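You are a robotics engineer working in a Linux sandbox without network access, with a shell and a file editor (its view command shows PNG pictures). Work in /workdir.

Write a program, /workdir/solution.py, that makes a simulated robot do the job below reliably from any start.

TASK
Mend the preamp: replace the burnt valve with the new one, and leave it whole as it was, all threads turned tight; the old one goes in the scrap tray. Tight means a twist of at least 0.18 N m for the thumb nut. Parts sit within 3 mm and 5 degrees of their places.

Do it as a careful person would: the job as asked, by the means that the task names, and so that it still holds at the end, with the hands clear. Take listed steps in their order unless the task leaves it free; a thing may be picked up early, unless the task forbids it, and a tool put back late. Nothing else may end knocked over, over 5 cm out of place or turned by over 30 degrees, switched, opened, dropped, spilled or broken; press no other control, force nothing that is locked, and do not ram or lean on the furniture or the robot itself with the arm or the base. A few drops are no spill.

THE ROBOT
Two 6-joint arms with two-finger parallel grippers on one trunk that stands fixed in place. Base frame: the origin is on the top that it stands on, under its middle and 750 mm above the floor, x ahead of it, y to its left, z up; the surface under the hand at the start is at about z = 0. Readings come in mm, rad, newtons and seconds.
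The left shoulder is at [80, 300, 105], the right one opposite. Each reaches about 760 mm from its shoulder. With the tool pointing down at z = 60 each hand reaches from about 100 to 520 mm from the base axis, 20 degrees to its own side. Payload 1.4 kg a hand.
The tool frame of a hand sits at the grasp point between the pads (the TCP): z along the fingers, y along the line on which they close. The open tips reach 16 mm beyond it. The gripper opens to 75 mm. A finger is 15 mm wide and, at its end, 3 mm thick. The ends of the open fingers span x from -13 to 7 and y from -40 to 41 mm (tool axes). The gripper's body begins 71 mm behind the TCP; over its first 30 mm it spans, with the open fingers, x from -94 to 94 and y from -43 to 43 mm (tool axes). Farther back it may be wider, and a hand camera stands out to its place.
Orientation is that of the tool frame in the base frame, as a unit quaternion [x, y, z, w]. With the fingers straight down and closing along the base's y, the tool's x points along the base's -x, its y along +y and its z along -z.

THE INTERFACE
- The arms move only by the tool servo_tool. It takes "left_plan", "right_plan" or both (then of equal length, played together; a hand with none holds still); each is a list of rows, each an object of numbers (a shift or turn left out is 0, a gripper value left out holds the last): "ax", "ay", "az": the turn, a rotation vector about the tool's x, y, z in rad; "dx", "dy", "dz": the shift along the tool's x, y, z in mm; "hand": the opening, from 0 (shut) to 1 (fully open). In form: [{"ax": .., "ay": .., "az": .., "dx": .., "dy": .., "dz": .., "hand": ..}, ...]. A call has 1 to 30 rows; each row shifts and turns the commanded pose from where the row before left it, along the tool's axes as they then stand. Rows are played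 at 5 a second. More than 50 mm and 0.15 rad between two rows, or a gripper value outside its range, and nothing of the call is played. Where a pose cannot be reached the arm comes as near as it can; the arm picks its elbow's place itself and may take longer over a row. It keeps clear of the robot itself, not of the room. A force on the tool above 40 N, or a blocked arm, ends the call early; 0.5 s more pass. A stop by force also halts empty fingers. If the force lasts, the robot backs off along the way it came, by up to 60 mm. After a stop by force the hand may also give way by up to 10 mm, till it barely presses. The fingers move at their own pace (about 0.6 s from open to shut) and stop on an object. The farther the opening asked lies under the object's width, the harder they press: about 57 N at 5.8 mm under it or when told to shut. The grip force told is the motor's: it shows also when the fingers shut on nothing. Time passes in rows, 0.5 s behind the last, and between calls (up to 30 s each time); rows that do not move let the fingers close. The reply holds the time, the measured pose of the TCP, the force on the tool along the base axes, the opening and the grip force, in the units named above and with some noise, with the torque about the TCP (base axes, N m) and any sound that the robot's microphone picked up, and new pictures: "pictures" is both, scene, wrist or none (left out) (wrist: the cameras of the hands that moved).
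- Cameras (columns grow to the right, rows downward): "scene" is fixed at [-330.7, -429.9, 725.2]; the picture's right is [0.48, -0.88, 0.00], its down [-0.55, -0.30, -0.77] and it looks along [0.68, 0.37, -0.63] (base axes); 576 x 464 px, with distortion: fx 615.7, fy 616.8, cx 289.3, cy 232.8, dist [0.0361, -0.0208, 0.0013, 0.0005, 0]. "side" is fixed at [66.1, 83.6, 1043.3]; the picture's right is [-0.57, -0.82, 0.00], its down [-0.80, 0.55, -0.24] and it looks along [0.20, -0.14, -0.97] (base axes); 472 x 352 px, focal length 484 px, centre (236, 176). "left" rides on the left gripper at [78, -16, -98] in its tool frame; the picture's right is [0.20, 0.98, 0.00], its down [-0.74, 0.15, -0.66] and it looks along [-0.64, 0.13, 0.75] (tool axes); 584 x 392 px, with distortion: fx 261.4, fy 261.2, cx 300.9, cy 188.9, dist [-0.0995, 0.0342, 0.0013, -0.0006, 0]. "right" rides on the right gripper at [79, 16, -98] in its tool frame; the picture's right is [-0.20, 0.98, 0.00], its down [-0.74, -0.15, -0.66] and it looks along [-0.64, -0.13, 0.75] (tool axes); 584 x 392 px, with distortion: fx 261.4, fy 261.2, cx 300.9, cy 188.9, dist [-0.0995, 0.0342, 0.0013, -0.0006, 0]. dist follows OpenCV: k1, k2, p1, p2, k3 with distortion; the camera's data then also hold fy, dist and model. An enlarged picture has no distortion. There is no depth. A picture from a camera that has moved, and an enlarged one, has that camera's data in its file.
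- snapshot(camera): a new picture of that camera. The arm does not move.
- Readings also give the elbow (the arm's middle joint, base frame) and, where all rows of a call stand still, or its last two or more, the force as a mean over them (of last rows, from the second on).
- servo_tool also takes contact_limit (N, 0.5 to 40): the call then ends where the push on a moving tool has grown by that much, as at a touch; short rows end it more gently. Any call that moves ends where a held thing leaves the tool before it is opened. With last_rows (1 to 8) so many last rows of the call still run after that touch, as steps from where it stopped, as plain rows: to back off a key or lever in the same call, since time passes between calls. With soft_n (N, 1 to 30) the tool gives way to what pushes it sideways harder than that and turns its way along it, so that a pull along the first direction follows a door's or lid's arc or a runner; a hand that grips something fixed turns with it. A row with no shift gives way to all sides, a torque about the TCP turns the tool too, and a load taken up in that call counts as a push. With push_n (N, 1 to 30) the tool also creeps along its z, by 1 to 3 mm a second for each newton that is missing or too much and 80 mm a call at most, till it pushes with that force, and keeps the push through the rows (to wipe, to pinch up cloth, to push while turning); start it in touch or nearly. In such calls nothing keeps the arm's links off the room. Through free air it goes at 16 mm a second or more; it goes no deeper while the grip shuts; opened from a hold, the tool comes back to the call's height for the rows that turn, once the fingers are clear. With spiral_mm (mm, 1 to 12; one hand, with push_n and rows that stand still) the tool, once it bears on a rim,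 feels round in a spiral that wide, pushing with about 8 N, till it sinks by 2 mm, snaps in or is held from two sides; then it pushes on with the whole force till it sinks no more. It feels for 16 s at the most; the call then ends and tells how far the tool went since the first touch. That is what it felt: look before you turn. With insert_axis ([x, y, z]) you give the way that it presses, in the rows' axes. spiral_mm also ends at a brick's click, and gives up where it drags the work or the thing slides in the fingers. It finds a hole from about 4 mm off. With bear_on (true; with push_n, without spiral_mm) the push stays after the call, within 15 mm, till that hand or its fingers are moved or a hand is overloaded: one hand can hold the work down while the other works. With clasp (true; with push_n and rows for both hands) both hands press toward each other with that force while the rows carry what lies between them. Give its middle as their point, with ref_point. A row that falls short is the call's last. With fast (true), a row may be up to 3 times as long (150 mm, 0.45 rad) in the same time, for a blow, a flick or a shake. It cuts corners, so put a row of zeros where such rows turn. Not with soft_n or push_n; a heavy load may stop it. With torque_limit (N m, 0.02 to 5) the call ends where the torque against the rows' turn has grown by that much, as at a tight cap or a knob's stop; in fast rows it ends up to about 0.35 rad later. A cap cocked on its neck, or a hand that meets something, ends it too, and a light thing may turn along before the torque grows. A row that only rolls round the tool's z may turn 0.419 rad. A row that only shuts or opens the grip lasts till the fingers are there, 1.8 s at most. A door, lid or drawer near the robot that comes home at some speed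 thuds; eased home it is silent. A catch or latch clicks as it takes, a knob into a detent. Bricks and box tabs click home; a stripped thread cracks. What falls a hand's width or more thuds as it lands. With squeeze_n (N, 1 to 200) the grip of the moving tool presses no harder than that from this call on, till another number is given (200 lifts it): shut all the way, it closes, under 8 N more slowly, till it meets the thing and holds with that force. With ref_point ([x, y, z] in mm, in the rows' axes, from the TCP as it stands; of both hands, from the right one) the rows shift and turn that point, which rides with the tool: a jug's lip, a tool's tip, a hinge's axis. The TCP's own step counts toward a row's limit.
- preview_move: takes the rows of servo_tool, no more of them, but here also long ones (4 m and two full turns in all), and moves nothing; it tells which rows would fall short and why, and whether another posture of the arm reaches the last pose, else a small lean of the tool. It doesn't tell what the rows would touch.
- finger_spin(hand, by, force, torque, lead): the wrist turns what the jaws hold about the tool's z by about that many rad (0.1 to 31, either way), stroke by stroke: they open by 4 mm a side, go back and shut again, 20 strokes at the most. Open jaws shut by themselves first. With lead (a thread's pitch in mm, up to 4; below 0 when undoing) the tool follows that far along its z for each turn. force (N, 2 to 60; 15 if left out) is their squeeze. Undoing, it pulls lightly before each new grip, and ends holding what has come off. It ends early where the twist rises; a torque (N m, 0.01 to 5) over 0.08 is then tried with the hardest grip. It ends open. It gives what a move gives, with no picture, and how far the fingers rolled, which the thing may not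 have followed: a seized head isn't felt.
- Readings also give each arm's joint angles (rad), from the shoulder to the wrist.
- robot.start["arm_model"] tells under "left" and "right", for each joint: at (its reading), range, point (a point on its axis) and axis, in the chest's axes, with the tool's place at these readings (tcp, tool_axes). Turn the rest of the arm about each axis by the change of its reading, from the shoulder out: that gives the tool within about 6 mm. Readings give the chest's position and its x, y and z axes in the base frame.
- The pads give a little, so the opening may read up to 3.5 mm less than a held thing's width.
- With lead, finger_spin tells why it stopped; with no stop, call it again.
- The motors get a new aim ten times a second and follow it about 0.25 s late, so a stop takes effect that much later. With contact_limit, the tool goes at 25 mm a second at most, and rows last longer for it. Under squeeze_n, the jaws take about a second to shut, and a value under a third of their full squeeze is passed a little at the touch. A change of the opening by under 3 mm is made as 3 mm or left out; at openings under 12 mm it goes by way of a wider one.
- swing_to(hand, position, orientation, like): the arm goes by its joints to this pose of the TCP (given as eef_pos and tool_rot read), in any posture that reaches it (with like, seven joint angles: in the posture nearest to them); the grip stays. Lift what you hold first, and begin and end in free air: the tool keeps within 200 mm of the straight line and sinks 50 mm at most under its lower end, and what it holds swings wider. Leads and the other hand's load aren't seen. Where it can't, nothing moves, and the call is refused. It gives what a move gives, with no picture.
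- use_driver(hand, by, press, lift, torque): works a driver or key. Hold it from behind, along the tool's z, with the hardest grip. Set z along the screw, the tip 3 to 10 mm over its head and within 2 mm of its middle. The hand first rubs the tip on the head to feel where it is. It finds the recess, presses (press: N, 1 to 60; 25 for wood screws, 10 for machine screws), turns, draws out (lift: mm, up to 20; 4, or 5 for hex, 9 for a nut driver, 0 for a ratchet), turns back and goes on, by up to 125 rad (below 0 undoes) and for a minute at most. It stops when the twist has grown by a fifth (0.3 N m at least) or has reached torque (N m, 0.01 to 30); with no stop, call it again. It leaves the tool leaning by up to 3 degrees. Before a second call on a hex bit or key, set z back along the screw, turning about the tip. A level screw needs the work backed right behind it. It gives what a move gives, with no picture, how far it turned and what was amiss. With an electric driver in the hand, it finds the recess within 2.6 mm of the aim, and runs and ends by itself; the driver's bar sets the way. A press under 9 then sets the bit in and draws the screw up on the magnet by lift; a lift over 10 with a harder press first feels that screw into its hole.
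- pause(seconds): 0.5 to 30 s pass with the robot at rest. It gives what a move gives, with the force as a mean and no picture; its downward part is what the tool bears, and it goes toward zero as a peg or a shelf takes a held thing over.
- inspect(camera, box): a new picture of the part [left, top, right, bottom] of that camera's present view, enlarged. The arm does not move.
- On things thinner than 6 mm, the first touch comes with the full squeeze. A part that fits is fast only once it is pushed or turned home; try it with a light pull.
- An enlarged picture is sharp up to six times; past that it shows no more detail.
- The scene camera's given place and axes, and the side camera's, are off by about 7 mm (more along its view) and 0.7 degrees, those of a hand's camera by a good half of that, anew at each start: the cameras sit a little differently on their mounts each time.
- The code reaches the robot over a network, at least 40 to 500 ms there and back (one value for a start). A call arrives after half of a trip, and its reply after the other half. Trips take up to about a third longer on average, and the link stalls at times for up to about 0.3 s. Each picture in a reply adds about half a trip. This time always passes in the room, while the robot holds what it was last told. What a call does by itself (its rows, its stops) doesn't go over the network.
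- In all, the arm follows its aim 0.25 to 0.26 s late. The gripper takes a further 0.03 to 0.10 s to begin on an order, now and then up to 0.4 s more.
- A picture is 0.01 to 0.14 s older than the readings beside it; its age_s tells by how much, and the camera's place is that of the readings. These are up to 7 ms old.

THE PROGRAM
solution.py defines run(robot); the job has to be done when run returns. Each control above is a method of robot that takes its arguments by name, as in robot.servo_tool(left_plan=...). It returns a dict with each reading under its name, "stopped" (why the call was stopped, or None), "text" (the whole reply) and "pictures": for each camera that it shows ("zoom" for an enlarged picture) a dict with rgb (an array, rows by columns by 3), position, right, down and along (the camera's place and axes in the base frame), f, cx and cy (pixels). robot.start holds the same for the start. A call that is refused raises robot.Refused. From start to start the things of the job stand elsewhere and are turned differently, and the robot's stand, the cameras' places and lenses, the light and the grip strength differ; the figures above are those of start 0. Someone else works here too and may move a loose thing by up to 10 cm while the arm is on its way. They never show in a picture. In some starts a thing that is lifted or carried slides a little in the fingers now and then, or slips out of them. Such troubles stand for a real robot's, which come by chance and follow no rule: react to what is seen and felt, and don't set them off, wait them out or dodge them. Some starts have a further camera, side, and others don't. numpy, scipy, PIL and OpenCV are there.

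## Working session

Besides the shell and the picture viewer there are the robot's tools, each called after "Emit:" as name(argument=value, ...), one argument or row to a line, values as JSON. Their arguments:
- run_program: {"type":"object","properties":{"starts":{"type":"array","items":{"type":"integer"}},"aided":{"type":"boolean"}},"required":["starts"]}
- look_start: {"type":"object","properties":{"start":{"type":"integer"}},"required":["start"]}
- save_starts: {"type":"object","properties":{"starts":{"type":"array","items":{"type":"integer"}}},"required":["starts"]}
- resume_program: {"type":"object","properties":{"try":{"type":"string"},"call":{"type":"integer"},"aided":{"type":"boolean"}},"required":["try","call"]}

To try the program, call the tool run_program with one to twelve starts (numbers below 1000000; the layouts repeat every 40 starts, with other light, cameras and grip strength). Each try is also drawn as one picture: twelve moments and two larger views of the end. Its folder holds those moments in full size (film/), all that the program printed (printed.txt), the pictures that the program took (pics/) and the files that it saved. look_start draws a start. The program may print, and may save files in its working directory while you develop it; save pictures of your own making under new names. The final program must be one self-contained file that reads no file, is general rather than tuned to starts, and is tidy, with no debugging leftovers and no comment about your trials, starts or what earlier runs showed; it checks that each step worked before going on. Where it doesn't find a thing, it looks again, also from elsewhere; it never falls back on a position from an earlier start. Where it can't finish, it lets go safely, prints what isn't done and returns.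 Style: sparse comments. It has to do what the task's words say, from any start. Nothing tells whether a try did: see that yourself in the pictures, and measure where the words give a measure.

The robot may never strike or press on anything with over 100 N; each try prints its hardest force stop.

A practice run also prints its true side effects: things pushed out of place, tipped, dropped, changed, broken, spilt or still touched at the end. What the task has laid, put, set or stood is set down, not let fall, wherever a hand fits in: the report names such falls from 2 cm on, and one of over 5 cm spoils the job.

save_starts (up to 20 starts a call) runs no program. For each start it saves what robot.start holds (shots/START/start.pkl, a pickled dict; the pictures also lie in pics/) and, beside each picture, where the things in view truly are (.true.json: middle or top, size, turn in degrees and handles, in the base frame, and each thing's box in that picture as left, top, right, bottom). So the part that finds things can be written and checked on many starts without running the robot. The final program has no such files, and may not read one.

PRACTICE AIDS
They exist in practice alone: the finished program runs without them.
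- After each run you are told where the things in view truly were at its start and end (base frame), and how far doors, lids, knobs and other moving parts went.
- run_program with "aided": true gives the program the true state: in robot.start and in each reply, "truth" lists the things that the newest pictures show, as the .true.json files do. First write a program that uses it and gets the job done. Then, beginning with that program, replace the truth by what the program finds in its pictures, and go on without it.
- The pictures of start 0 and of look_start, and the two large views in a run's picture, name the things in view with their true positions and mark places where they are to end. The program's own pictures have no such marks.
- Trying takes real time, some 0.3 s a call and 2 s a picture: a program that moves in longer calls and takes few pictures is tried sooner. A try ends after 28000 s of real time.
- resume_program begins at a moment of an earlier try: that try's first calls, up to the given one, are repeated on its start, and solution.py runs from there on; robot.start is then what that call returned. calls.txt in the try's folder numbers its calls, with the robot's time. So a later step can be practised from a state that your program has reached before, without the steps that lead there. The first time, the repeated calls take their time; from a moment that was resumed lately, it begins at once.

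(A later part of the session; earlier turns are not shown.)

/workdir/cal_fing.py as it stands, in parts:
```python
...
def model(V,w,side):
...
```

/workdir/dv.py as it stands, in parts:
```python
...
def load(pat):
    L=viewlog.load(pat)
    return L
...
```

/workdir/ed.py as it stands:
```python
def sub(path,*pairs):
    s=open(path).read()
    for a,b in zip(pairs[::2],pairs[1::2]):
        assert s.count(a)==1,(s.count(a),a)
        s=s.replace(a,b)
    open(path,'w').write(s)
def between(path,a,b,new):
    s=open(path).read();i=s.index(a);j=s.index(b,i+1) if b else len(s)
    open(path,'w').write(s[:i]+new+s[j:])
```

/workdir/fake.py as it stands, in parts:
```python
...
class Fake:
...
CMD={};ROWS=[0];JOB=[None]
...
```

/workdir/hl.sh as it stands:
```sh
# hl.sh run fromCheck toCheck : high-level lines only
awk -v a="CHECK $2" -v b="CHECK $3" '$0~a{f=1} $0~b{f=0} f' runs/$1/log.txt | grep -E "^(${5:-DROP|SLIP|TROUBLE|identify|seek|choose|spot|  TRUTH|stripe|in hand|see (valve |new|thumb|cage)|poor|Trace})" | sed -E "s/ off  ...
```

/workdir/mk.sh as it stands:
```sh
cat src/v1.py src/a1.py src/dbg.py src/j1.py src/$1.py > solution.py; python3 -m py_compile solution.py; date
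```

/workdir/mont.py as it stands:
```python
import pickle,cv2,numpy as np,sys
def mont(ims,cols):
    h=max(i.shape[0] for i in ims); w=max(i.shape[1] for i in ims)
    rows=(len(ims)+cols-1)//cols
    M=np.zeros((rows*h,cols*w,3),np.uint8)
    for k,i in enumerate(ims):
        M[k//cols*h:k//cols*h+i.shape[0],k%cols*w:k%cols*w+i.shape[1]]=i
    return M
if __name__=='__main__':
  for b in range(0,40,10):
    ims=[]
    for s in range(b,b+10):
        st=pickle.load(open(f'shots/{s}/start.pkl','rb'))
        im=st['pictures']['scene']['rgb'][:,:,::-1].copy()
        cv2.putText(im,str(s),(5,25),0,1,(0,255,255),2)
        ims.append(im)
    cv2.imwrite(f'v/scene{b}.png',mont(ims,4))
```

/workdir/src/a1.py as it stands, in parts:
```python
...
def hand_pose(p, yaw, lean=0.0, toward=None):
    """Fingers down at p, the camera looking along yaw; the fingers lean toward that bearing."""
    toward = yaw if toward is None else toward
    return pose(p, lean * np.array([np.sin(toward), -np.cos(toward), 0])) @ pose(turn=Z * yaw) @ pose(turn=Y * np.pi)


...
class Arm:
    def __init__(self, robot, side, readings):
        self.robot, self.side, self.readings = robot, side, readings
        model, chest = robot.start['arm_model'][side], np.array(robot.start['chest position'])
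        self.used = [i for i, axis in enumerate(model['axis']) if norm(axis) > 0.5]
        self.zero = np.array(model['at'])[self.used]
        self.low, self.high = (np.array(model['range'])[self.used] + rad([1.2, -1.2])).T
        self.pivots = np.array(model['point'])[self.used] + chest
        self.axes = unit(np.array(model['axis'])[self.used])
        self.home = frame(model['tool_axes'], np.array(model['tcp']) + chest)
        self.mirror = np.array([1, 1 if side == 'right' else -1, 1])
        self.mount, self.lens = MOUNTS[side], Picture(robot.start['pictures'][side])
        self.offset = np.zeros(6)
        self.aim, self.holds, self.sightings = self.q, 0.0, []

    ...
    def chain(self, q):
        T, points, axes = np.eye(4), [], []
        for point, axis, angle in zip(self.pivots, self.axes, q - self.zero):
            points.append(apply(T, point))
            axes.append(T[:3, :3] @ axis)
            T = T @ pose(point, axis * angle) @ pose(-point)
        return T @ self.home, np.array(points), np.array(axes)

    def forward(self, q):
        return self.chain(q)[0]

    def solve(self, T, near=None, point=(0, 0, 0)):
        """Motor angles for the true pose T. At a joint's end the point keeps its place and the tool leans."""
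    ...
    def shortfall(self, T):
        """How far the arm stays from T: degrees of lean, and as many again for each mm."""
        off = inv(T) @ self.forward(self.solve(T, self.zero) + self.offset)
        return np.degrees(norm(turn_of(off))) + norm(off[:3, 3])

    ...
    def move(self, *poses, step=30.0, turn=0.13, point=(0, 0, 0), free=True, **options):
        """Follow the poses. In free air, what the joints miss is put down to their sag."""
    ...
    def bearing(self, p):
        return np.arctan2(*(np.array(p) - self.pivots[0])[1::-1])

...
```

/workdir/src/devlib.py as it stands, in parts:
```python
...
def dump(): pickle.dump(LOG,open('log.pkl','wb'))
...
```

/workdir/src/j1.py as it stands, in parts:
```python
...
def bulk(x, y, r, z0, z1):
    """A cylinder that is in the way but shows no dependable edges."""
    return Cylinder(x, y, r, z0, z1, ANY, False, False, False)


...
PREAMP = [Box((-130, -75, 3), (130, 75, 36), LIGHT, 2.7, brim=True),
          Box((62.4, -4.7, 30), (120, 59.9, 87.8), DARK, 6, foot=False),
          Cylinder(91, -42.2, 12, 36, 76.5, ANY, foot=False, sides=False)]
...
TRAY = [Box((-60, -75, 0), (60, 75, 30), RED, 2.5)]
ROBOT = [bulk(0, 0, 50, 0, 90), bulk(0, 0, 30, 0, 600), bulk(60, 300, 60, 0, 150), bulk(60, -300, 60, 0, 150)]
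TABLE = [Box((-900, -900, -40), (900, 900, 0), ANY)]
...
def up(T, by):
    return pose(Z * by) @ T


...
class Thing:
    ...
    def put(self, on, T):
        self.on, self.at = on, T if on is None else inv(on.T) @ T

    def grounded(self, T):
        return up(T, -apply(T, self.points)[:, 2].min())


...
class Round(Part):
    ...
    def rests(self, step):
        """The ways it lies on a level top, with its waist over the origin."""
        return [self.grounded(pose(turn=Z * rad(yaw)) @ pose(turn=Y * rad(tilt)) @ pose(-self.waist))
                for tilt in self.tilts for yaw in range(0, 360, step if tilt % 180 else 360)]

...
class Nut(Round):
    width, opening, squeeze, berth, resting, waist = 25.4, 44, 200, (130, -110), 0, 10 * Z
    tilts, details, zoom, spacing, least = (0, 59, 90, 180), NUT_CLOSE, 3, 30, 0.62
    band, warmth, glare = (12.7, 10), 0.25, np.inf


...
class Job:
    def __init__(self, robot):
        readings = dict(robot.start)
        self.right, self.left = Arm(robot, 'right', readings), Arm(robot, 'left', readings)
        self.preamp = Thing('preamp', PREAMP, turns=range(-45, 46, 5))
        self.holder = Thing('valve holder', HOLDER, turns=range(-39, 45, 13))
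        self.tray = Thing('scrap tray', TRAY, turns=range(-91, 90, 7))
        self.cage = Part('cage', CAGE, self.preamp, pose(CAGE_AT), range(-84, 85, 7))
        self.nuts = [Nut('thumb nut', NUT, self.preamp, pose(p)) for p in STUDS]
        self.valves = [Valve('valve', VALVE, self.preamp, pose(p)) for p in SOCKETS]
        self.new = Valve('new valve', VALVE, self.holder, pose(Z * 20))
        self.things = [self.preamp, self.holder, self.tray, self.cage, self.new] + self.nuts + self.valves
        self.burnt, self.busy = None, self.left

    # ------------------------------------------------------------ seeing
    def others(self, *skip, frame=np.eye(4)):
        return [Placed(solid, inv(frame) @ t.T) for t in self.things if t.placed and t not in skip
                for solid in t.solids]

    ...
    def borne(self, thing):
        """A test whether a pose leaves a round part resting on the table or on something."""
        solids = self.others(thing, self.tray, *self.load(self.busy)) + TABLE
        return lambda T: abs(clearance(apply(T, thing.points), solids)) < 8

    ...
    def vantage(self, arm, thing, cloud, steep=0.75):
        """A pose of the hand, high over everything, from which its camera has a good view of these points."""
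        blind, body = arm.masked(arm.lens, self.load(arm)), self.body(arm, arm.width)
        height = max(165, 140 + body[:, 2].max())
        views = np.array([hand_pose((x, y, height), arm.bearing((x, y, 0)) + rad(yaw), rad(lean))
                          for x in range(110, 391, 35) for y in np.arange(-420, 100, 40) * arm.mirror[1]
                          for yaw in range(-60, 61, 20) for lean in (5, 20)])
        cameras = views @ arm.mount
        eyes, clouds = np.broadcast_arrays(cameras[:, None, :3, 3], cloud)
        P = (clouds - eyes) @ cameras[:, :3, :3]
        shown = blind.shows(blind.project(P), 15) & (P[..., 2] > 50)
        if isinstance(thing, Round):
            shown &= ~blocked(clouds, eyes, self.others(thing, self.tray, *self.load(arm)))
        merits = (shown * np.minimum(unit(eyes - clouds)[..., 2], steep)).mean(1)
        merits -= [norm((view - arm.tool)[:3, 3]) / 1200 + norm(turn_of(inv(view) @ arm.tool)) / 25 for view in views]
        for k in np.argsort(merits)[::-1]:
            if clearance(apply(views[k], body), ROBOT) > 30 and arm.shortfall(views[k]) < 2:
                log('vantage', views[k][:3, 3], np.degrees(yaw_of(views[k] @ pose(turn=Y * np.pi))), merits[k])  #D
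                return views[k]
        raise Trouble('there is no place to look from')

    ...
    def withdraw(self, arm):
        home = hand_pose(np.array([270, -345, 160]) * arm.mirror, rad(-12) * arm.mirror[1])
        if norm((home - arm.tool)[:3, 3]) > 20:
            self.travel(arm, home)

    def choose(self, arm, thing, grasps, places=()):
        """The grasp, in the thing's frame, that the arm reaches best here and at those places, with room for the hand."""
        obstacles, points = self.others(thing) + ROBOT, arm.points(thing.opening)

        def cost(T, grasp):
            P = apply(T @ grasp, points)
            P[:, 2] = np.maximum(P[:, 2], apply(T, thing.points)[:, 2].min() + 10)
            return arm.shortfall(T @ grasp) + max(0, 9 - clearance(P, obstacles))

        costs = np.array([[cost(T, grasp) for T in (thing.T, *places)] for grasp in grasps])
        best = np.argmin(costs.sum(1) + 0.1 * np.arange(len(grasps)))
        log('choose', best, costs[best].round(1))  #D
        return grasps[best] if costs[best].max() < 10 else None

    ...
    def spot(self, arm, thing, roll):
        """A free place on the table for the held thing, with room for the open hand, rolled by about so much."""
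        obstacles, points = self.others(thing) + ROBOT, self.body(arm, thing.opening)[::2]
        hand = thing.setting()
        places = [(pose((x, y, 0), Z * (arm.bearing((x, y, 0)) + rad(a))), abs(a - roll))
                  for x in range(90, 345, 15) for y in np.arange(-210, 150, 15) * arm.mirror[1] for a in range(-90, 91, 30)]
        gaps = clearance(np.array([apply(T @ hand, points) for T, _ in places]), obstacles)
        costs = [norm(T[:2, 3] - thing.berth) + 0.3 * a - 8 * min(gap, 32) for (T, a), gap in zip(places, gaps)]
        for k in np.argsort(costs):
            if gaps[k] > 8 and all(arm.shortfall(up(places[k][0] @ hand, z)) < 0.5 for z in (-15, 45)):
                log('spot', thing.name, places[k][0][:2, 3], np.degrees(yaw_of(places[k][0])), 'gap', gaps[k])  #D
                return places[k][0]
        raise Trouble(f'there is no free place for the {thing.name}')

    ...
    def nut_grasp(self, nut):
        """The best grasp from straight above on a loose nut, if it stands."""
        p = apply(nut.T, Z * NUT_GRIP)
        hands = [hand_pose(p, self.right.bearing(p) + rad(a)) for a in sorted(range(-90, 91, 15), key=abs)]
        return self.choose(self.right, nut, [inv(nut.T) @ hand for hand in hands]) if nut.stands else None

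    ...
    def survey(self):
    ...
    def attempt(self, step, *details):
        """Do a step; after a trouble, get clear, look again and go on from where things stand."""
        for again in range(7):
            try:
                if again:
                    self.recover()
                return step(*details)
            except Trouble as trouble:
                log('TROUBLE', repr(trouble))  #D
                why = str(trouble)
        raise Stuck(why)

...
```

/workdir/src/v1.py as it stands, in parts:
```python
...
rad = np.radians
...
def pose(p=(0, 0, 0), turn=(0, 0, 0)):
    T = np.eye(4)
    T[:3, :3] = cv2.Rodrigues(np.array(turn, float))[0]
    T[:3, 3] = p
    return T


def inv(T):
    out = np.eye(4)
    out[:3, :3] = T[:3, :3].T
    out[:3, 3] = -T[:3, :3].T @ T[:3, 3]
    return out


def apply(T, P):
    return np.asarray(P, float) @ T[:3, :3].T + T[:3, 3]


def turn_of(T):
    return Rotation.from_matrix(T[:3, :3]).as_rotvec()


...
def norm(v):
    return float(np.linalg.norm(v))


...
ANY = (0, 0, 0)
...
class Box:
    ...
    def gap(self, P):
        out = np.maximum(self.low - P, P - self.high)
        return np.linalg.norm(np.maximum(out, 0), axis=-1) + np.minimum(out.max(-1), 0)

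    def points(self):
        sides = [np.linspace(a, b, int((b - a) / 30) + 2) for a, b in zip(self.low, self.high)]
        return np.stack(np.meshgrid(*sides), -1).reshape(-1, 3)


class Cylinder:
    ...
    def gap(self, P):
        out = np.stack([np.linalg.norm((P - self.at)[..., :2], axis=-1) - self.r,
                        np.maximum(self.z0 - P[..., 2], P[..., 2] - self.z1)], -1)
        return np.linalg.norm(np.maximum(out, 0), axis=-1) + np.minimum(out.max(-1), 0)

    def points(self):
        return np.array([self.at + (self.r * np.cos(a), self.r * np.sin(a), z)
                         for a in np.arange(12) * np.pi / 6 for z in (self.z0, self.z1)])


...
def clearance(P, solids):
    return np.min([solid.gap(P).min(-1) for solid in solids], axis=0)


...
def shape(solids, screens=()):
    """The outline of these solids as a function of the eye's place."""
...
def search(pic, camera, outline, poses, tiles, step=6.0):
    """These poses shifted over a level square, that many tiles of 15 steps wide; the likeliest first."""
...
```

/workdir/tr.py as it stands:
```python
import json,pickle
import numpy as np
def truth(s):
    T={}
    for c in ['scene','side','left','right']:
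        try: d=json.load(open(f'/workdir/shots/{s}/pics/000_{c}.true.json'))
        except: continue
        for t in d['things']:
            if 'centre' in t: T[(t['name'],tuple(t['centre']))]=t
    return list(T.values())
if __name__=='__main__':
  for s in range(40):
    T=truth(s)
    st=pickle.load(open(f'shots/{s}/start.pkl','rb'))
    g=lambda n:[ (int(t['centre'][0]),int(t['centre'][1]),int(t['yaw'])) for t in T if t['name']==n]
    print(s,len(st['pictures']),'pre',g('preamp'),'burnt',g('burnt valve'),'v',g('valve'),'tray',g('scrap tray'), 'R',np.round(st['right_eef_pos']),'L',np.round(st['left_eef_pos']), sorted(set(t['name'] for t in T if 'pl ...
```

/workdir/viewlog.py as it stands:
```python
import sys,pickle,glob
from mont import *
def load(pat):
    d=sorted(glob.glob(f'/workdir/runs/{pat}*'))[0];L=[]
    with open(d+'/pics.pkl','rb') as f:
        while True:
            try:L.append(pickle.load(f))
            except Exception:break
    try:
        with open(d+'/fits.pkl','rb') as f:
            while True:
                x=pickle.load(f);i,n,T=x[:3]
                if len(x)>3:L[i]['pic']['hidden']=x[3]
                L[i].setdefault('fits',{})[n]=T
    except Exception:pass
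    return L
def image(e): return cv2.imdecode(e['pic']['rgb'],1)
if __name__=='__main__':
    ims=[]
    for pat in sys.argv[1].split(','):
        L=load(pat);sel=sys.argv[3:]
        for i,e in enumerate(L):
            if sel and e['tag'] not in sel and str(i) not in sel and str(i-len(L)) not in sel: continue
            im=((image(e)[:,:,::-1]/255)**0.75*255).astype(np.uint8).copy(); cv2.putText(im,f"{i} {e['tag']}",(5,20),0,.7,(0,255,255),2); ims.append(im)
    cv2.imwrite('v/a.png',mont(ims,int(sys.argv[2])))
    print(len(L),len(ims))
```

View /workdir/v/a.png

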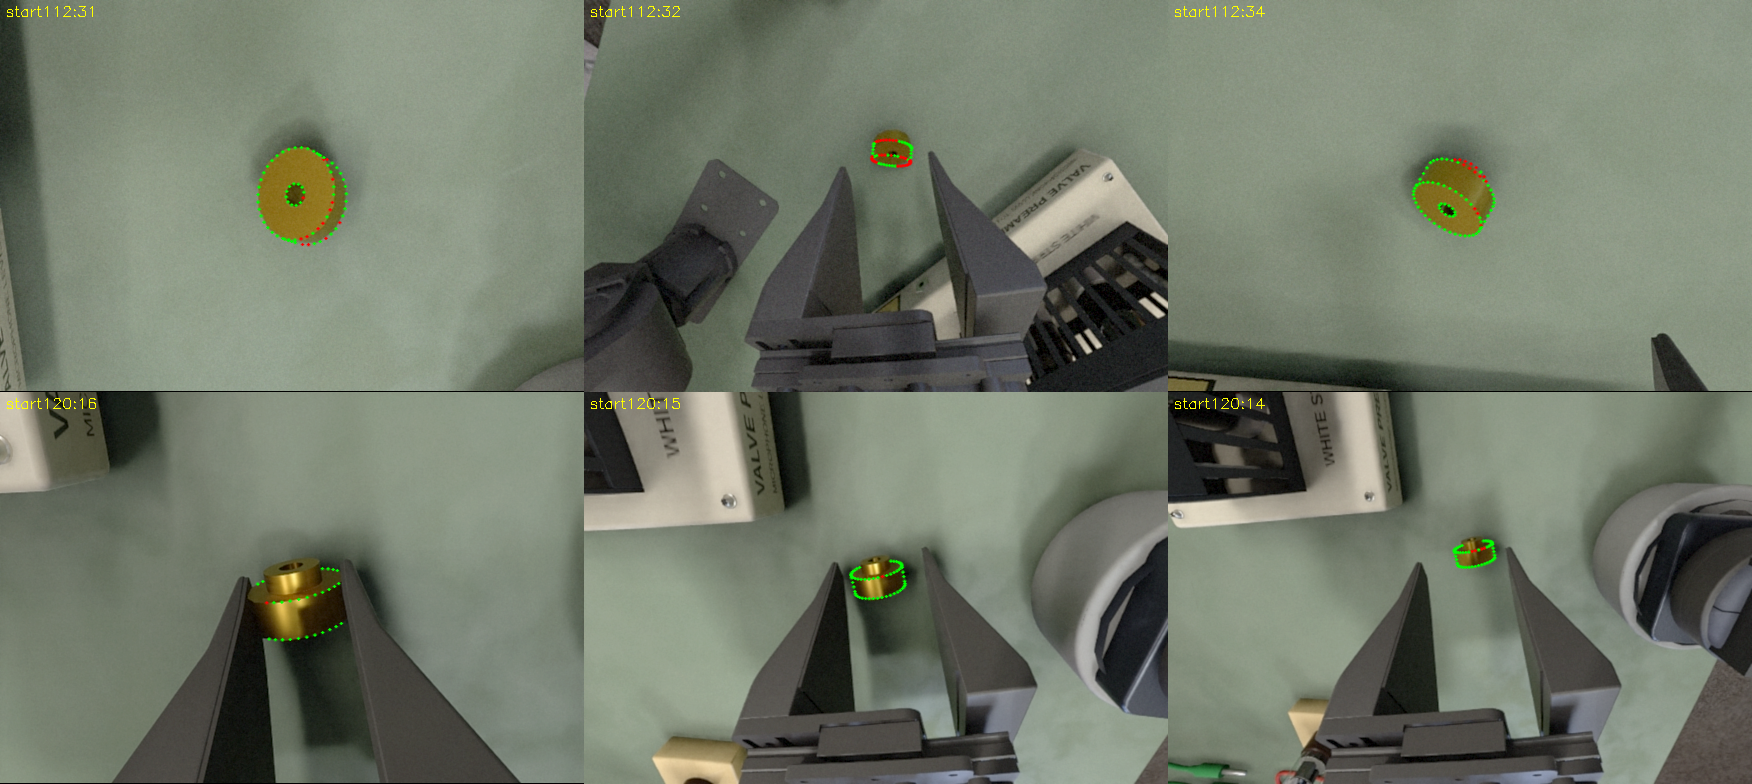

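```bash
cd /workdir && ls runs/020_start116/film | tr '\n' ' '; python3 - <<'EOF'
import json,numpy as np,cv2,glob
from dv import *
s=pickle.load(open('shots/0/start.pkl','rb'))
class R: start=s
a=Arm(R,'right',dict(s))
for r,n in ((116,96),(117,98),(118,102),(119,140),(120,85),(121,157)):
    for l in open(f'runs/020_start{r}/calls.jsonl'):
        d=json.loads(l)
        if d['n']==n:
            T,P,A=a.chain(np.array(d['q']));print(r,np.degrees(d['q']).round(),'tcp',T[:3,3].round(),'elbow',P[2].round(),'wrist',P[3].round(),'roll',P[5].round())
ims=[cv2.imread(sorted(glob.glob(f'runs/020_start{r}/film/*'))[-1]) for r in (116,119,120,121)]
print([i.shape for i in ims]);cv2.imwrite('v/a.png',mont([cv2.resize(i,(700,int(700*i.shape[0]/i.shape[1]))) for i in ims],2))
EOF
```

```text
00_0s.png 01_21s.png 02_37s.png 03_62s.png 04_77s.png 05_102s.png 06_115s.png 07_140s.png 08_159s.png 09_193s.png 10_221s.png 11_257s.png 116 [125.   3. 134.  79. 114. -35.] tcp [  82. -175.   75.] elbow [  41. -272.  369.] wrist [-81. -99. 231.] roll [ -34. -142.  144.]
117 [125.   7. 137.  69. 116. -33.] tcp [  80. -163.   46.] elbow [  30. -258.  367.] wrist [ -81. -100.  205.] roll [ -36. -137.  116.]
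118 [125.   6. 136.  70. 115. -35.] tcp [  80. -165.   50.] elbow [  31. -259.  367.] wrist [-82. -99. 209.] roll [ -36. -138.  120.]
119 [ 68. -24. 142.  45.  86.   5.] tcp [ 115. -122.   42.] elbow [  27. -380.  347.] wrist [ 120. -154.  284.] roll [ 130. -123.  179.]
120 [ 70. -43. 156.  26.  88.   1.] tcp [128. -96.  50.] elbow [   4. -450.  298.] wrist [  91. -216.  259.] roll [ 115. -148.  177.]
121 [116.  -6. 129.  74. 111. -36.] tcp [  79. -146.   84.] elbow [  63. -305.  368.] wrist [-41. -92. 282.] roll [ -15. -116.  180.]
[(400, 640, 3), (400, 640, 3), (400, 640, 3), (400, 640, 3)]
```

View /workdir/v/a.png

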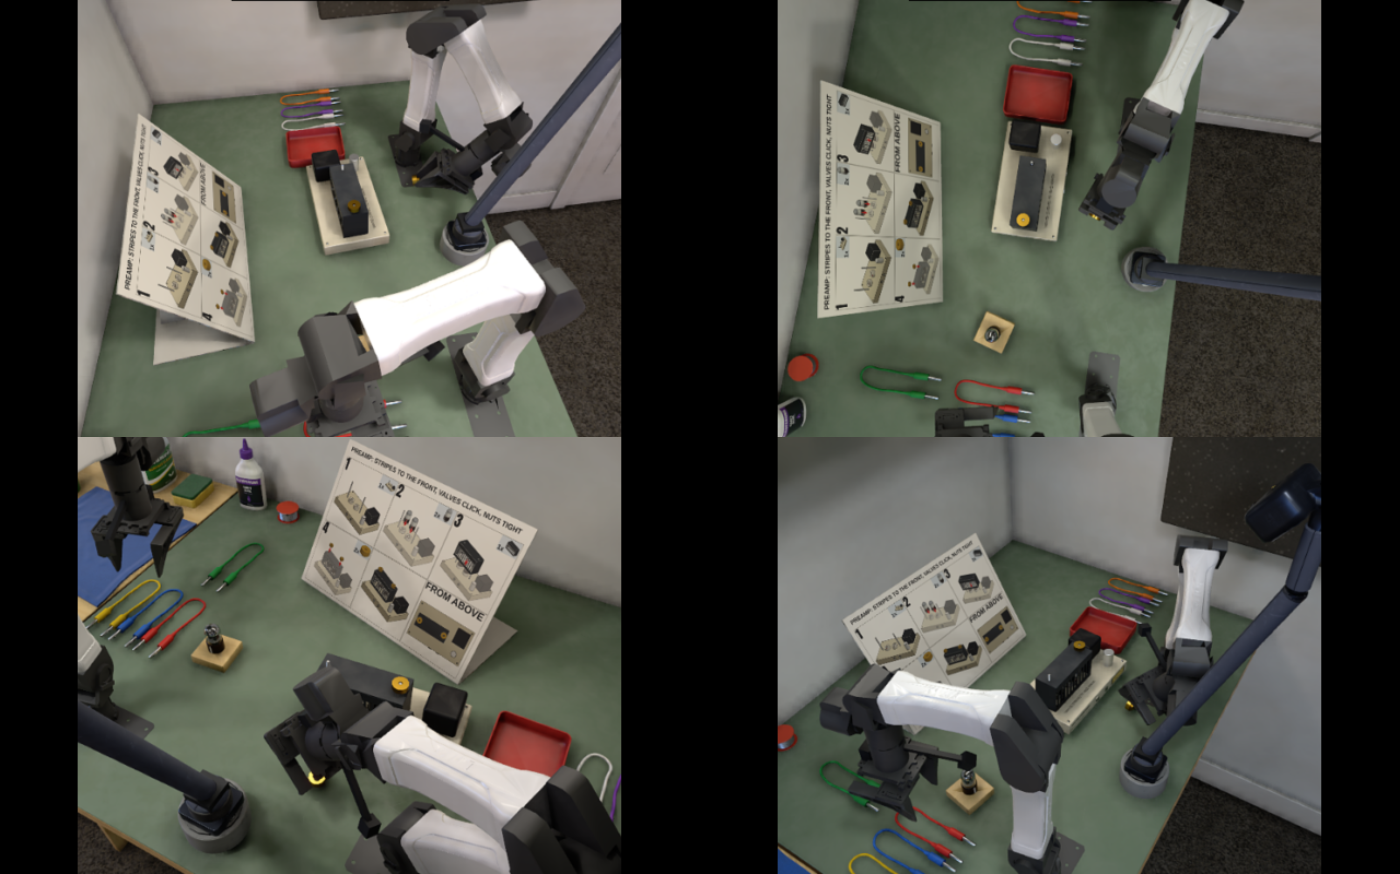

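```bash
cd /workdir && cat > src/e11.py <<'EOF'
@guarded
def run(robot):
    job=Job(robot);rng=np.random.default_rng(1);out=[]
    for arm in (job.right,job.left):
        arm.move(up(arm.tool,45),hand_pose(np.array([270,-345,160])*arm.mirror,0))
    arm=job.right;arm.move(hand_pose((250,-120,150),rad(30)))
    while len(out)<900:
        p=np.array([rng.uniform(50,260),rng.uniform(-300,140),rng.choice([15,20,40,60,100,165])])
        T=hand_pose(p,arm.bearing(p)+rad(rng.uniform(-120,120)),rad(rng.choice([0,0,20,-20,40,-40,40])))
        if arm.shortfall(T)>0.5 or clearance(apply(T,arm.points(44)),ROBOT)<0: continue
        q=arm.solve(T,arm.zero);rows=[];A=arm.forward(arm.aim)
        for s in np.linspace(0,1,9)[1:]:
            B=arm.forward(arm.aim+(q-arm.aim)*s);st=inv(A)@B;A=B
            rows.append(dict(zip(('dx','dy','dz','ax','ay','az'),np.r_[st[:3,3],turn_of(st)].tolist())))
        r=robot.preview_move(right_plan=rows)
        out.append((q,T,r['text']))
    pickle.dump(out,open('prev.pkl','wb'))
EOF
sh mk.sh e11
```

```text
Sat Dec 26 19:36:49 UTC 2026
```

Emit:
run_program(
  starts=[0],
  aided=true,
)

```text
start 0: the program ran to its end; ended at 133 s after 903 calls; force stops 0; side effects: none; picture: runs/021_start0/film.png
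truly, at the start (base frame, mm): preamp middle [273.0, -148.0, 64.0], turned -84.0 degrees; valve cage middle [269.0, -108.0, 75.0], turned -84.0 degrees; valve middle [266.0, -82.0, 73.0], turned -84.0 degrees; valve middle [275.0, 204.0, 42.0], turned -86.0 degrees; thumb nut middle [263.0, -47.0, 121.0], turned -84.0 degrees; thumb nut middle [275.0, -169.0, 121.0], turned -84.0 degrees; burnt valve middle [271.0, -134.0, 73.0], turned -84.0 degrees; scrap tray inside top [307.0, -376.0, 4.0], turned -88.0 degrees; green plug middle [452.0, 309.0, 7.0], turned -90.0 degrees; red lead middle [334.0, 329.0, 4.0]; green plug middle [452.0, 349.0, 7.0], turned -90.0 degrees; blue lead middle [334.0, 389.0, 4.0]; scrap tray middle [307.0, -376.0, 15.0], turned -88.0 degrees; red plug middle [242.0, 309.0, 7.0], turned -90.0 degrees; valve holder middle [275.0, 204.0, 10.0], turned -86.0 degrees; green lead middle [545.0, 329.0, 4.0]
truly, at the end (base frame, mm): preamp middle [273.0, -148.0, 64.0], turned -84.0 degrees; valve cage middle [269.0, -108.0, 75.0], turned -84.0 degrees; valve middle [266.0, -82.0, 73.0], turned -84.0 degrees; valve middle [275.0, 204.0, 42.0], turned -86.0 degrees; thumb nut middle [263.0, -47.0, 121.0], turned -84.0 degrees; thumb nut middle [275.0, -169.0, 121.0], turned -84.0 degrees; burnt valve middle [271.0, -134.0, 73.0], turned -84.0 degrees; scrap tray inside top [307.0, -376.0, 4.0], turned -88.0 degrees; red plug middle [242.0, 349.0, 7.0], turned -90.0 degrees; blue plug middle [242.0, 369.0, 7.0], turned -90.0 degrees; red plug middle [242.0, 309.0, 7.0], turned -90.0 degrees; blue plug middle [242.0, 409.0, 7.0], turned -90.0 degrees; red lead middle [334.0, 329.0, 4.0]; blue lead middle [334.0, 389.0, 4.0]; yellow plug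 middle [242.0, 429.0, 7.0], turned -90.0 degrees; yellow plug middle [242.0, 469.0, 7.0], turned -90.0 degrees
```

```bash
cd /workdir && cat > t_prev.py <<'EOF'
from dv import *
import re,collections
D=pickle.load(open('runs/021_start0/prev.pkl','rb'))
s=pickle.load(open('shots/0/start.pkl','rb'))
class R: start=s
a=Arm(R,'right',dict(s))
C=collections.Counter(re.sub(r'[-\d.]+','#',t.split('\n')[0])[:150] for _,_,t in D)
for k,v in C.most_common(6):print(v,k)
print([t for _,_,t in D if 'body' in t][0][:600])
EOF
python3 t_prev.py
```

```text
863 every row is in reach
29 right hand would fall short: row # (row #: the arm would meet the robot's body; short by # mm and # rad; no clear posture reaches the last pose from h
8 right hand would fall short: row #, # (row #: the arm would meet the robot's body; short by # mm and # rad; no clear posture reaches the last pose fro
right hand would fall short: row 8 (row 8: the arm would meet the robot's body; short by 14.0 mm and 0.14 rad; no clear posture reaches the last pose from here; it does with the tool turned by [-0.384, 0.087, -0.332] rad about the base axes)
```

```bash
cd /workdir && cat >> t_prev.py <<'EOF'
def seg(P,a,b):
    t=np.clip((P-a)@(b-a)/((b-a)@(b-a)),0,1);return np.linalg.norm(P-a-t[:,None]*(b-a),axis=1).min()
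rows=[]
for q,T,t in D:
    _,P,_=a.chain(q);cam=apply(T,[[78,16,-98]]);H=apply(T,a.points(44));arm=np.vstack([np.linspace(P[2],P[3],8),np.linspace(P[3],P[5],3),np.linspace(P[5],apply(T,(-44,0,-70)),3)])
    m=re.search(r'short by ([\d.]+)',t)
    rows.append([float(m[1])+.01 if m else 0,np.degrees(q[0]),np.degrees(q[2]),seg(cam,np.array([60,-300,0.]),np.array([60,-300,100.])),seg(cam,P[1],P[2]),seg(cam,P[2],P[3]),seg(arm,np.zeros(3),np.array([-150,0,600.])),seg(cam,np.zeros(3),np.array([-150,0,600.])),Cylinder(60,-300,0,0,400,ANY).gap(H).min(),Cylinder(0,0,0,0,400,ANY).gap(H).min(),Cylinder(60,300,0,0,400,ANY).gap(H).min()])
rows=np.array(rows);print('short q1 q3 cam-base cam-upper cam-fore arm-mast cam-mast H-base H-mast H-left')
B=rows[rows[:,0]>0];print(B[np.argsort(B[:,8])].round().astype(int));print(np.percentile(rows[rows[:,0]==0],[0,1,5,20],axis=0).round().astype(int))
EOF
python3 t_prev.py | tail -n +5
```

```text
short q1 q3 cam-base cam-upper cam-fore arm-mast cam-mast H-base H-mast H-left
[[ 26  93 134  98  35 133 202 320   9 136 424]
 [  3  25 131 108  50 145 322 312  57 248 494]
 [  3  93 138 163 105 127 149 308  57 135 406]
 [ 11  76 150  93  83 184 198 322  60 138 399]
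 [  7 -39 148 164 150 171 265 349  60 269 531]
 [  7  46 147 172 158 168 292 416  61 232 479]
 [  6  94 152 140 127 201 191 200  61 118 401]
 [ 28  84 162  78  84 188 139 234  62  81 367]
 [ 27  76 150 130 119 188 201 325  63 129 403]
 [  9  66 159 126 126 202 238 188  66 158 409]
 [ 13  79 147 177 163 188 204 310  68 130 411]
 [ 16  80 148 125 113 172 187 318  71 136 392]
 [ 21  84 146 123 102 159 151 301  71 148 400]
 [  3  69 150 204 187 188 217 110  71  73 376]
 [ 23  86 153  89  72 188 149 223  73  71 362]
 [  5  62 146 110  96 198 199 319  78 136 390]
 [ 15  40 146 161 147 174 251 170  78 120 411]
 [ 21  62 161  96 100 188 212 230  82 134 372]
 [ 19  69 148 136 122 201 179 299  82 109 381]
 [ 11  78 149 155 142 172 201 328  83 137 399]
 [  6  87 155 117 106 191 143 192  85  66 336]
 [  4 105 142 119 102 172 113 249  87  66 368]
 [ 16  45 160 109 110 189 280 243  88 196 420]
 [ 14  91 147 189 182 208 172 119  90  87 388]
 [ 15 116 121 181  97 117  43 204  92  51 356]
 [ 14  64 157 122 118 188 200 215 108 120 345]
 [  6 109 141 185 153 148 107 231 109  79 366]
 [  5  83 151 136 122 188 122 184 122  43 316]
 [ 16 115 129 180 150 164  89 198 126  43 348]
 [  6  60 123 254 206 152 161 111 172  40 308]
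 [  5  73 136 205 190 201 120 199 175  39 267]
 [  5  75 114 287 267 209 121 194 257  33 214]
 [  4  82  99 414 358 188 142 113 284  34 175]
 [  4  87  99 335 269 171 135 230 288  55 184]
 [  7  85  95 372 327 202 117 202 319  49 153]
 [ 38  94  64 409 248 161 104 208 372  98  93]
 [ 20  89  60 418 247 161 125 235 380 119  85]]
[[  0 -33  39  88  57 119  94  66   7  30  84]
 [  0 -15  56 103  78 123 106  85  43  34 106]
 [  0   7  69 127  98 139 139 111  69  49 132]
 [  0  40  88 179 144 157 177 166 107  76 197]]
```

```bash
cd /workdir && cat >> t_prev.py <<'EOF'
print('-----')
ok=rows[:,0]==0
for lo in range(125,165,5):
    m=(rows[:,2]>=lo)&(rows[:,2]<lo+5);print(lo,m.sum(),(~ok[m]).sum(),end=' | ')
import json
for r in sorted(glob.glob('runs/016*')):
    Q=np.degrees([json.loads(l)['q'] for l in open(r+'/calls.jsonl') if '"right"' in l]);L=np.degrees([json.loads(l)['q'] for l in open(r+'/calls.jsonl') if '"left"' in l])
    print('\n',r[9:],'q1',Q[:,0].min().round(),Q[:,0].max().round(),'q3',Q[:,2].max().round(),'left',L[:,0].min().round(),L[:,2].max().round(),end='')
for i in np.where(~ok)[0]:
    if 135<rows[i,2]<151:print('\n',np.degrees(D[i][0]).round(),D[i][1][:3,3].round(),rows[i,[0,3,4,6,8,9]].round(),end='')
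EOF
python3 t_prev.py | sed -n '/-----/,$p'
```

```text
-----
125 80 1 | 130 67 2 | 135 71 2 | 140 49 2 | 145 39 12 | 150 17 5 | 155 3 2 | 160 3 3 | 
 start100 q1 -12.0 71.0 q3 127.0 left -13.0 134.0
 start101 q1 -27.0 74.0 q3 129.0 left -12.0 131.0
 start102 q1 -15.0 78.0 q3 133.0 left -12.0 137.0
 start103 q1 -12.0 81.0 q3 131.0 left -12.0 127.0
 start104 q1 -17.0 77.0 q3 133.0 left -12.0 135.0
 start105 q1 -20.0 74.0 q3 129.0 left -12.0 126.0
 start106 q1 -12.0 76.0 q3 127.0 left -12.0 132.0
 start107 q1 -18.0 76.0 q3 132.0 left -12.0 137.0
 start108 q1 -27.0 76.0 q3 134.0 left -12.0 127.0
 start109 q1 -13.0 77.0 q3 133.0 left -12.0 133.0
 start5 q1 -15.0 82.0 q3 134.0 left -12.0 137.0
 start8 q1 -12.0 74.0 q3 127.0 left -12.0 128.0
 [ 91. -16. 147.  61. 129. 108.] [ 129. -161.   15.] [ 14. 189. 182. 172.  90.  87.]
 [ 80. -11. 148.  56. 106. -51.] [ 154. -209.   15.] [ 16. 125. 113. 187.  71. 136.]
 [109.  -3. 141.  63. 125. -58.] [ 138. -137.   60.] [  6. 185. 153. 107. 109.  79.]
 [105.  -4. 142.  57. 103. -41.] [  93. -167.   15.] [  4. 119. 102. 113.  87.  66.]
 [ 79. -31. 147.  65.  90. -93.] [ 129. -179.   40.] [ 13. 177. 163. 204.  68. 130.]
 [ 78. -16. 149.  55. 108. -66.] [ 173. -203.   20.] [ 11. 155. 142. 201.  83. 137.]
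 [ 83. -26. 151.  16.  85.  -6.] [ 83. -42.  40.] [  5. 136. 122. 122. 122.  43.]
 [ 69. -29. 150.  59.  90.  97.] [  70. -155.   20.] [  3. 204. 187. 217.  71.  73.]
 [ 84.   6. 146.  57. 118. -39.] [ 171. -228.   15.] [ 21. 123. 102. 151.  71. 148.]
 [ 40.  -9. 146.  56.  74.  51.] [  97. -167.   15.] [ 15. 161. 147. 251.  78. 120.]
 [ 69. -27. 148.  53.  71. -73.] [ 100. -153.   20.] [ 19. 136. 122. 179.  82. 109.]
 [ 76. -26. 150.  56.  90. -47.] [ 119. -199.   15.] [ 11.  93.  83. 198.  60. 138.]
 [ 73.  -8. 136.  28.  57. -50.] [ 84. -12.  40.] [  5. 205. 190. 120. 175.  39.]
 [ 46. -31. 147.  68. 109. -76.] [ 201. -293.   60.] [  7. 172. 158. 292.  61. 232.]
 [ 76. -28. 150.  58.  90. -67.] [ 128. -194.   20.] [ 27. 130. 119. 201.  63. 129.]
 [ 62. -32. 146.  56.  73. -60.] [ 117. -163.   40.] [  5. 110.  96. 199.  78. 136.]
 [ 93. -11. 138.  83. 117. -38.] [ 157. -229.  100.] [  3. 163. 105. 149.  57. 135.]
 [-39. -22. 148.  64.  73.  58.] [ 184. -292.   40.] [  7. 164. 150. 265.  60. 269.]
```

```bash
cd /workdir && for s in 116 117 118 119 120 121 122; do echo == $s; sh hl.sh 020_start$s a end 120 'DROP|SLIP|TROUBLE|identify' | grep -v "purpose\|SLIP\|stopped on" | sed -E 's/identify thumb nut //; s/DROP (.) thumb nut/D\1/' | tr '\n' '|' | cut -c1-900; echo; done; grep -n -B7 -m1 "TROUBLE Trouble('a thing slipped" runs/020_start112/log.txt | sed -E 's/  +/ /g' | cut -c1-330
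```

```text
== 116
Da [ 104. -120. 87.]|13 0.95 71 [ 103.82 -124.4 15.71] tilt 0 next 0.59/60|Db [ 117. -126. 115.]|18 0.87 90 [108.39 -20.82 10.58] tilt 180 next 0.90/69|

== 117
Da [ 112. -118. 149.]|13 0.97 73 [ 110.27 -120.12 16.57] tilt 0 next 0.61/62|Db [198. -65. 135.]|18 0.85 86 [173.15 -72.89 46.4 ] tilt 180 next 0.83/62|

== 118
Da [ 103. -121. 149.]|13 0.82 84 [120.78 -77.49 10.82] tilt 180 next 0.82/62|Db [ 100. -108. 205.]|18 0.90 92 [ 137.86 -103.05 10.68] tilt 180 next 0.80/61|

== 119
Da [ 133. -104. 52.]|13 0.93 71 [ 130.17 -105.87 17.35] tilt 0 next 0.45/45|Db [ 279. -179. 139.]|18 0.89 68 [ 278.81 -178.59 126.53] tilt 0 next 0.55/56|Dc [ 215. -147. 116.]|28 0.79 81 [ 65.55 -145.94 10.85] tilt 180 next 0.00/0|29 0.00 0 [266.72 -35.72 134. ] tilt 0 next |30 0.00 0 [282.72 -19.72 23. ] tilt 0 next |31 0.00 0 [270.72 -99.72 59. ] tilt 0 next |32 0.00 0 [ 354.72 -175.72 59. ] tilt 0 next |33 0.83 85 [ 63.34 -145.73 11.34] tilt 180 next 0.76/58|

== 120
Da [174. -84. 138.]|13 0.94 91 [139.83 -0.37 17.56] tilt 90 next 0.83/67|Db [133. -97. 34.]|

== 121
Da [ 104. -119. 39.]|13 0.96 72 [ 104.04 -122.11 16.44] tilt 0 next 0.59/60|TROUBLE Trouble('the thumb nut is not where it was')|16 0.97 74 [103.39 -68.99 16.04] tilt 0 next 0.62/63|Db [ 99. -69. 95.]|21 0.93 71 [101.67 -69.59 16.35] tilt 0 next 0.58/59|Dc [157. -93. 114.]|31 0.76 77 [146.13 -93.53 12.67] tilt 180 next 0.72/54|32 0.00 0 [ 296.73 -144.64 59.67] tilt 0 next |33 0.00 0 [ 224.73 -168.64 137. ] tilt 0 next |34 0.00 0 [236.73 -0.64 23. ] tilt 0 next |35 0.00 0 [252.73 43.36 23. ] tilt 0 next |36 0.77 78 [146.83 -93.68 13.31] tilt 180 next 0.72/54|

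== 122
Da [ 131. -104. 78.]|14 0.95 72 [ 130.39 -106.43 17.13] tilt 0 next 0.60/61|Db [ 130. -106. 105.]|19 0.96 73 [ 130.29 -104.97 16.28] tilt 0 next 0.62/63|Dc [274. -54. 132.]|29 0.85 86 [244.95 -53.91 45.76] tilt 180 next 0.85/64|36 0.98 87 [ 136.16 -148.4 17.42] tilt 90 next 0.67/63|43 0.97 74 [ 137.95 -139.54 15.57] tilt 0 next 0.62/63|

180-miss 3.3
181-in hand thumb nut 22 10 0.94 32 [ 3.72 -1.01 -1.3 ] axis [36.76 -0.06]
182- 100 right=4 t 204.0 rt 443 [ 173.6 -136.3 40.5] F [1.5 0.2 1.8] T [ 0.03 -0.01 -0.02] w 25.5 52.7 lag [ 0.8 3.5 2.3 -2.3 -0.5 -0.5] ["right hand out of reach, approached as far as the arm can: row 3 (row 3: the arm would meet the robot's body; short by 6.0 mm and 0.0 rad)", 'the right forearm leant on something, up to 9 N']
183-TROUBLE Trouble('the right arm is stopped on its way')
184- 101 right=1 t 204.8 rt 444 [ 173.6 -136.3 40.5] F [ 0.8 -0.5 1.3] T [ 0. -0.02 -0.04] w 25.5 53.2 lag [0. 0. 0. 0. 0. 0.] ['the right forearm leant on something, up to 6 N']
185- 102 right=15 t 206.9 rt 449 [ 173.2 -140. 93.8] F [ 0. 0.2 -0.6] T [0.03 0.03 0. ] w 0.0 37.8 lag [ 2. -16.5 -5.3 6. 2.2 -4.1] stopped in row 8 (right hand): the held thing left the tool; the commanded pose is now the measured one ['the right forearm leant on something, up to 6 N', 'stopped in row 8 (right hand): the held t
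186- 103 secon=1 t 208.5 rt 450 [ 173.1 -140.1 93.5] F [-0.2 -1. 0.9] T [-0.01 -0.01 0.01] w 0.0 37.4 lag [ 0. -0.1 0. 0. 0. -0.1] 
187:TROUBLE Trouble('a thing slipped out of the fingers')
```

```bash
cd /workdir && cat > edit4.py <<'EOF'
from ed import *
J='src/j1.py'
sub('src/a1.py','''        self.pivots = np.array(model['point'])''','''        # Past these angles the arm would meet the camera mast or fold on to its own shoulder.
        self.low[0], self.high[0], self.high[2] = rad([-87, 87, 143])
        self.pivots = np.array(model['point'])''')
sub(J,'(0, 59, 90, 180)','(0, 37, 90, 180)',
"ROBOT = [bulk(0, 0, 50, 0, 90), bulk(0, 0, 30, 0, 600), bulk(60, 300, 60, 0, 150), bulk(60, -300, 60, 0, 150)]",
"ROBOT = [bulk(0, 0, 50, 0, 600), bulk(60, 300, 60, 0, 200), bulk(60, -300, 60, 0, 200)]",
"        self.burnt, self.busy = None, self.left\n",'''        self.burnt, self.busy, self.troubles, self.dice = None, self.left, 0, np.random.default_rng(0)

    def ranked(self, costs, spread):
        """Choices from the cheapest on; after a trouble they are shuffled a little, so as not to repeat it."""
        return np.argsort(costs + spread * self.troubles * self.dice.random(len(costs)))
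''',
"for k in np.argsort(merits)[::-1]:","for k in self.ranked(-merits, 0.03):",
'''        best = np.argmin(costs.sum(1) + 0.1 * np.arange(len(grasps)))
''','''        best = self.ranked(costs.sum(1) + 0.1 * np.arange(len(grasps)), 0.15)[0]
''',
"        for k in np.argsort(costs):\n            if gaps[k] > 8","        for k in self.ranked(costs, 25):\n            if gaps[k] > 8",
'''        for again in range(7):
            try:
                if again:
''','''        for self.troubles in range(7):
            try:
                if self.troubles:
''')
EOF
python3 edit4.py && sh mk.sh e7 && SHOW=choose,spot python3 fake.py 0 5 | cut -c1-100 | head -30; cat t_r2.py | head -40
```

```text
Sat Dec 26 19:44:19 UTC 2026
-- 0 [ 273. -148.] -84.0
spot thumb nut [ 120. -105.] 72.88900830907923 gap 34.925245001286854
spot thumb nut [ 135. -150.] 123.41966179566653 gap 22.597923881513577
choose 0 [0. 0. 0.]
spot cage [180.  45.] 10.815837564000386 gap 30.774530170672993
choose 0 [0. 0.]
choose 2 [0. 0. 0.]
choose 0 [0. 0. 0.]
choose 6 [0.]
choose 0 [0.]
The preamp is mended.
cpu 22 s, robot 556 s
-- 5 [ 227. -157.] -87.0
spot thumb nut [135.  30.] 77.18822524874031 gap 29.917982432480215
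spot thumb nut [  90. -120.] 80.52734305552205 gap 16.21458050956838
choose 0 [0. 0. 0.]
spot cage [180.  90.] 132.88900830907926 gap 33.0345518002078
choose 0 [0. 0.]
choose 2 [0. 0. 0.]
choose 0 [0. 0. 0.]
choose 0 [0.]
choose 0 [0.]
The preamp is mended.
cpu 22 s, robot 556 s
from dv import *
class R: pass
r=R();r.start=pickle.load(open('shots/30/start.pkl','rb'))
a=Arm(r,'right',dict(r.start))
L=load('017_start110');a.offset=L[15]['offset'];print(np.degrees(a.offset),np.degrees(L[17]['offset']),np.degrees(L[22]['offset']))
for off in (L[15]['offset'],L[22]['offset']):
  a.offset=off
  p=apply(pose((301,-142,0),Z*rad(-102.4)),STUDS[1]+Z*26)
  for k in (1,0):
    p=apply(pose((301,-142,0),Z*rad(-102.4)),STUDS[k]+Z*26)
    print(p,np.array([a.shortfall(hand_pose(p,a.bearing(p)+rad(y))) for y in range(-110,111,10)]).round(1))
```

```bash
cd /workdir && cat > t_rec.py <<'EOF'
from fake import *
import fake,collections
G=fake.__dict__;G['log']=lambda *a:(LOG.append(a) if a[0] in('TROUBLE','holder') else None);G['tru']=lambda *a,**k:0;G['note']=lambda *a:0;G['print']=lambda *a:0
LOG=[]
def settle(thing):
    T=thing.T;tilt=np.degrees(np.arccos(np.clip(T[2,2],-1,1)));yaw=np.arctan2(T[1,2],T[0,2])
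    r=(0 if tilt<28 else 37 if tilt<66 else 90 if tilt<112 else 180) if isinstance(thing,Nut) else 94
    w=apply(T,thing.waist);thing.put(None,pose((w[0],w[1],0))@thing.grounded(pose(turn=Z*yaw)@pose(turn=Y*rad(r))@pose(-thing.waist)));return r
_rel=Job.release;SEQ=[]
def rel(self,arm,thing,on,opening):
    _rel(self,arm,thing,on,opening)
    if on is None and isinstance(thing,Round): SEQ.append(arm.side[0]+str(settle(thing)))
    else: SEQ.append(arm.side[0]+'H')
Job.release=rel;Job.hunt=lambda s,a,t:(setattr(t,'lost',False),True)[1];Job.see=lambda s,a,*x,**k:a.lens;Job.in_hand=lambda *a:0
kind=sys.argv[1];C=collections.Counter()
for seed in range(int(sys.argv[2]),int(sys.argv[3])):
    rng=np.random.default_rng(seed);CMD.clear();job=Job(Fake(seed%40));job.survey();job.withdraw(job.left);job.busy=job.right;SEQ.clear();LOG.clear()
    if kind=='nut':
        th=job.nuts[0];job.nuts[1].put(None,pose((120,-105,0))) if seed%2 else 0
    else:
        th=job.new if kind=='new' else job.valves[0];job.nuts[0].put(None,pose((120,-105,0)));job.nuts[1].put(None,pose((135,-150,0)));job.cage.put(None,pose((180,45,0),Z*rad(11)))
        if kind=='new': job.valves[0].put(None,pose(job.tray.T[:3,3]+Z*17,Y*1.6))
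    ok=job.borne(th);R=th.rests(5)
    while True:
        box={'nut':((60,-260),(360,60)),'new':((120,-220),(400,260)),'old':((120,-450),(400,-50))}[kind]
        tilt=rng.choice([0,37,90,180,180]) if kind=='nut' else 94
        T=pose((*rng.uniform(*box),rng.choice([0,36])))@th.grounded(pose(turn=Z*rng.uniform(0,6.3))@pose(turn=Y*rad(tilt))@pose(-th.waist))
        P=apply(T,th.points);o=job.others(th)
        if clearance(P,o+ROBOT)>-0.5 and (P[:,2].min()<1 or PREAMP[0].gap(apply(inv(job.preamp.T)@T,th.waist)*(1,1,0)+Z*20)<-12): break
    th.put(None,T)
    try:
        if kind=='nut': job.attempt(job.fetch,job.right,th,lambda:job.nut_grasp(th))
        elif kind=='new': job.attempt(job.fetch,job.left,th,job.keyed_grasp)
        else: job.attempt(job.scrap_old)
        res='ok'
    except Stuck as e: res='STUCK '+str(e)
    C[res[:5],len(SEQ)]+=1
    if res!='ok' or len(SEQ)>3 or any(l[0]=='TROUBLE' for l in LOG):
        w=apply(T,th.waist);sys.stdout.write(f"{seed} {w.round()} in pre {apply(inv(job.preamp.T),w).round()} tilt {tilt} dir {np.degrees(np.arctan2(T[1,2],T[0,2])):.0f} {SEQ} {res} {set(l[1][9:-2] for l in LOG if l[0]=='TROUBLE')}\n")
sys.stdout.write(str(sorted(C.items()))+'\n')
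EOF
(timeout 550 python3 t_rec.py nut 0 60 > /tmp/a.txt 2>&1 & timeout 550 python3 t_rec.py new 0 30 > /tmp/b.txt 2>&1; wait); cut -c1-220 /tmp/a.txt; cut -c1-220 /tmp/b.txt
```

```text
Traceback (most recent call last):
  File "/workdir/t_rec.py", line 1, in <module>
    from fake import *
  File "/workdir/fake.py", line 6, in <module>
    for f in os.listdir('.'):os.remove(f)
                             ~~~~~~~~~^^^
FileNotFoundError: [Errno 2] No such file or directory: 'ck_start.pkl'
2 [193. -77.  15.] in pre [ -56. -113.   15.] tilt 94 dir 33 ['r94', 'l94', 'l94', 'l94', 'lH'] ok set()
3 [165. 133.  15.] in pre [-262. -215.   15.] tilt 94 dir 141 ['l94', 'l94', 'l94', 'lH'] ok set()
9 [ 138. -217.   15.] in pre [  70. -162.   15.] tilt 94 dir -60 ['r94', 'l94', 'l94', 'l94', 'lH'] ok set()
10 [159. 215.  15.] in pre [-416.   24.   15.] tilt 94 dir 82 ['l94', 'l94', 'l94', 'r94', 'lH'] ok set()
11 [159. 158.  15.] in pre [-271. -148.   15.] tilt 94 dir -175 ['l94', 'l94', 'l94', 'l94', 'l94', 'l94'] STUCK the new valve cannot be taken the right way set()
14 [392. -77.  15.] in pre [-49. 111.  15.] tilt 94 dir 167 ['r94', 'l94', 'l94', 'l94', 'lH'] ok set()
15 [125. 207.  15.] in pre [-303. -240.   15.] tilt 94 dir 84 [] STUCK the hand cannot get at the new valve {'the hand cannot get at the new valve'}
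17 [ 357. -143.   15.] in pre [-64. 104.  15.] tilt 94 dir 133 ['r94', 'l94', 'l94', 'l94', 'lH'] ok set()
20 [ 212. -177.   51.] in pre [ 45. -58.  51.] tilt 94 dir 169 ['r94', 'l94', 'l94', 'lH'] ok set()
24 [212. -26.  51.] in pre [-114.  -49.   51.] tilt 94 dir -177 ['r94', 'l94', 'l94', 'lH'] ok set()
26 [348.  43.  15.] in pre [-197.   14.   15.] tilt 94 dir -131 ['l94', 'l94', 'l94', 'lH'] ok set()
27 [315. -69.  51.] in pre [-76.  55.  51.] tilt 94 dir 117 ['r94', 'l94', 'l94', 'l94', 'lH'] ok set()
[(('STUCK', 0), 1), (('STUCK', 6), 1), (('ok', 1), 7), (('ok', 2), 6), (('ok', 3), 5), (('ok', 4), 4), (('ok', 5), 6)]
```

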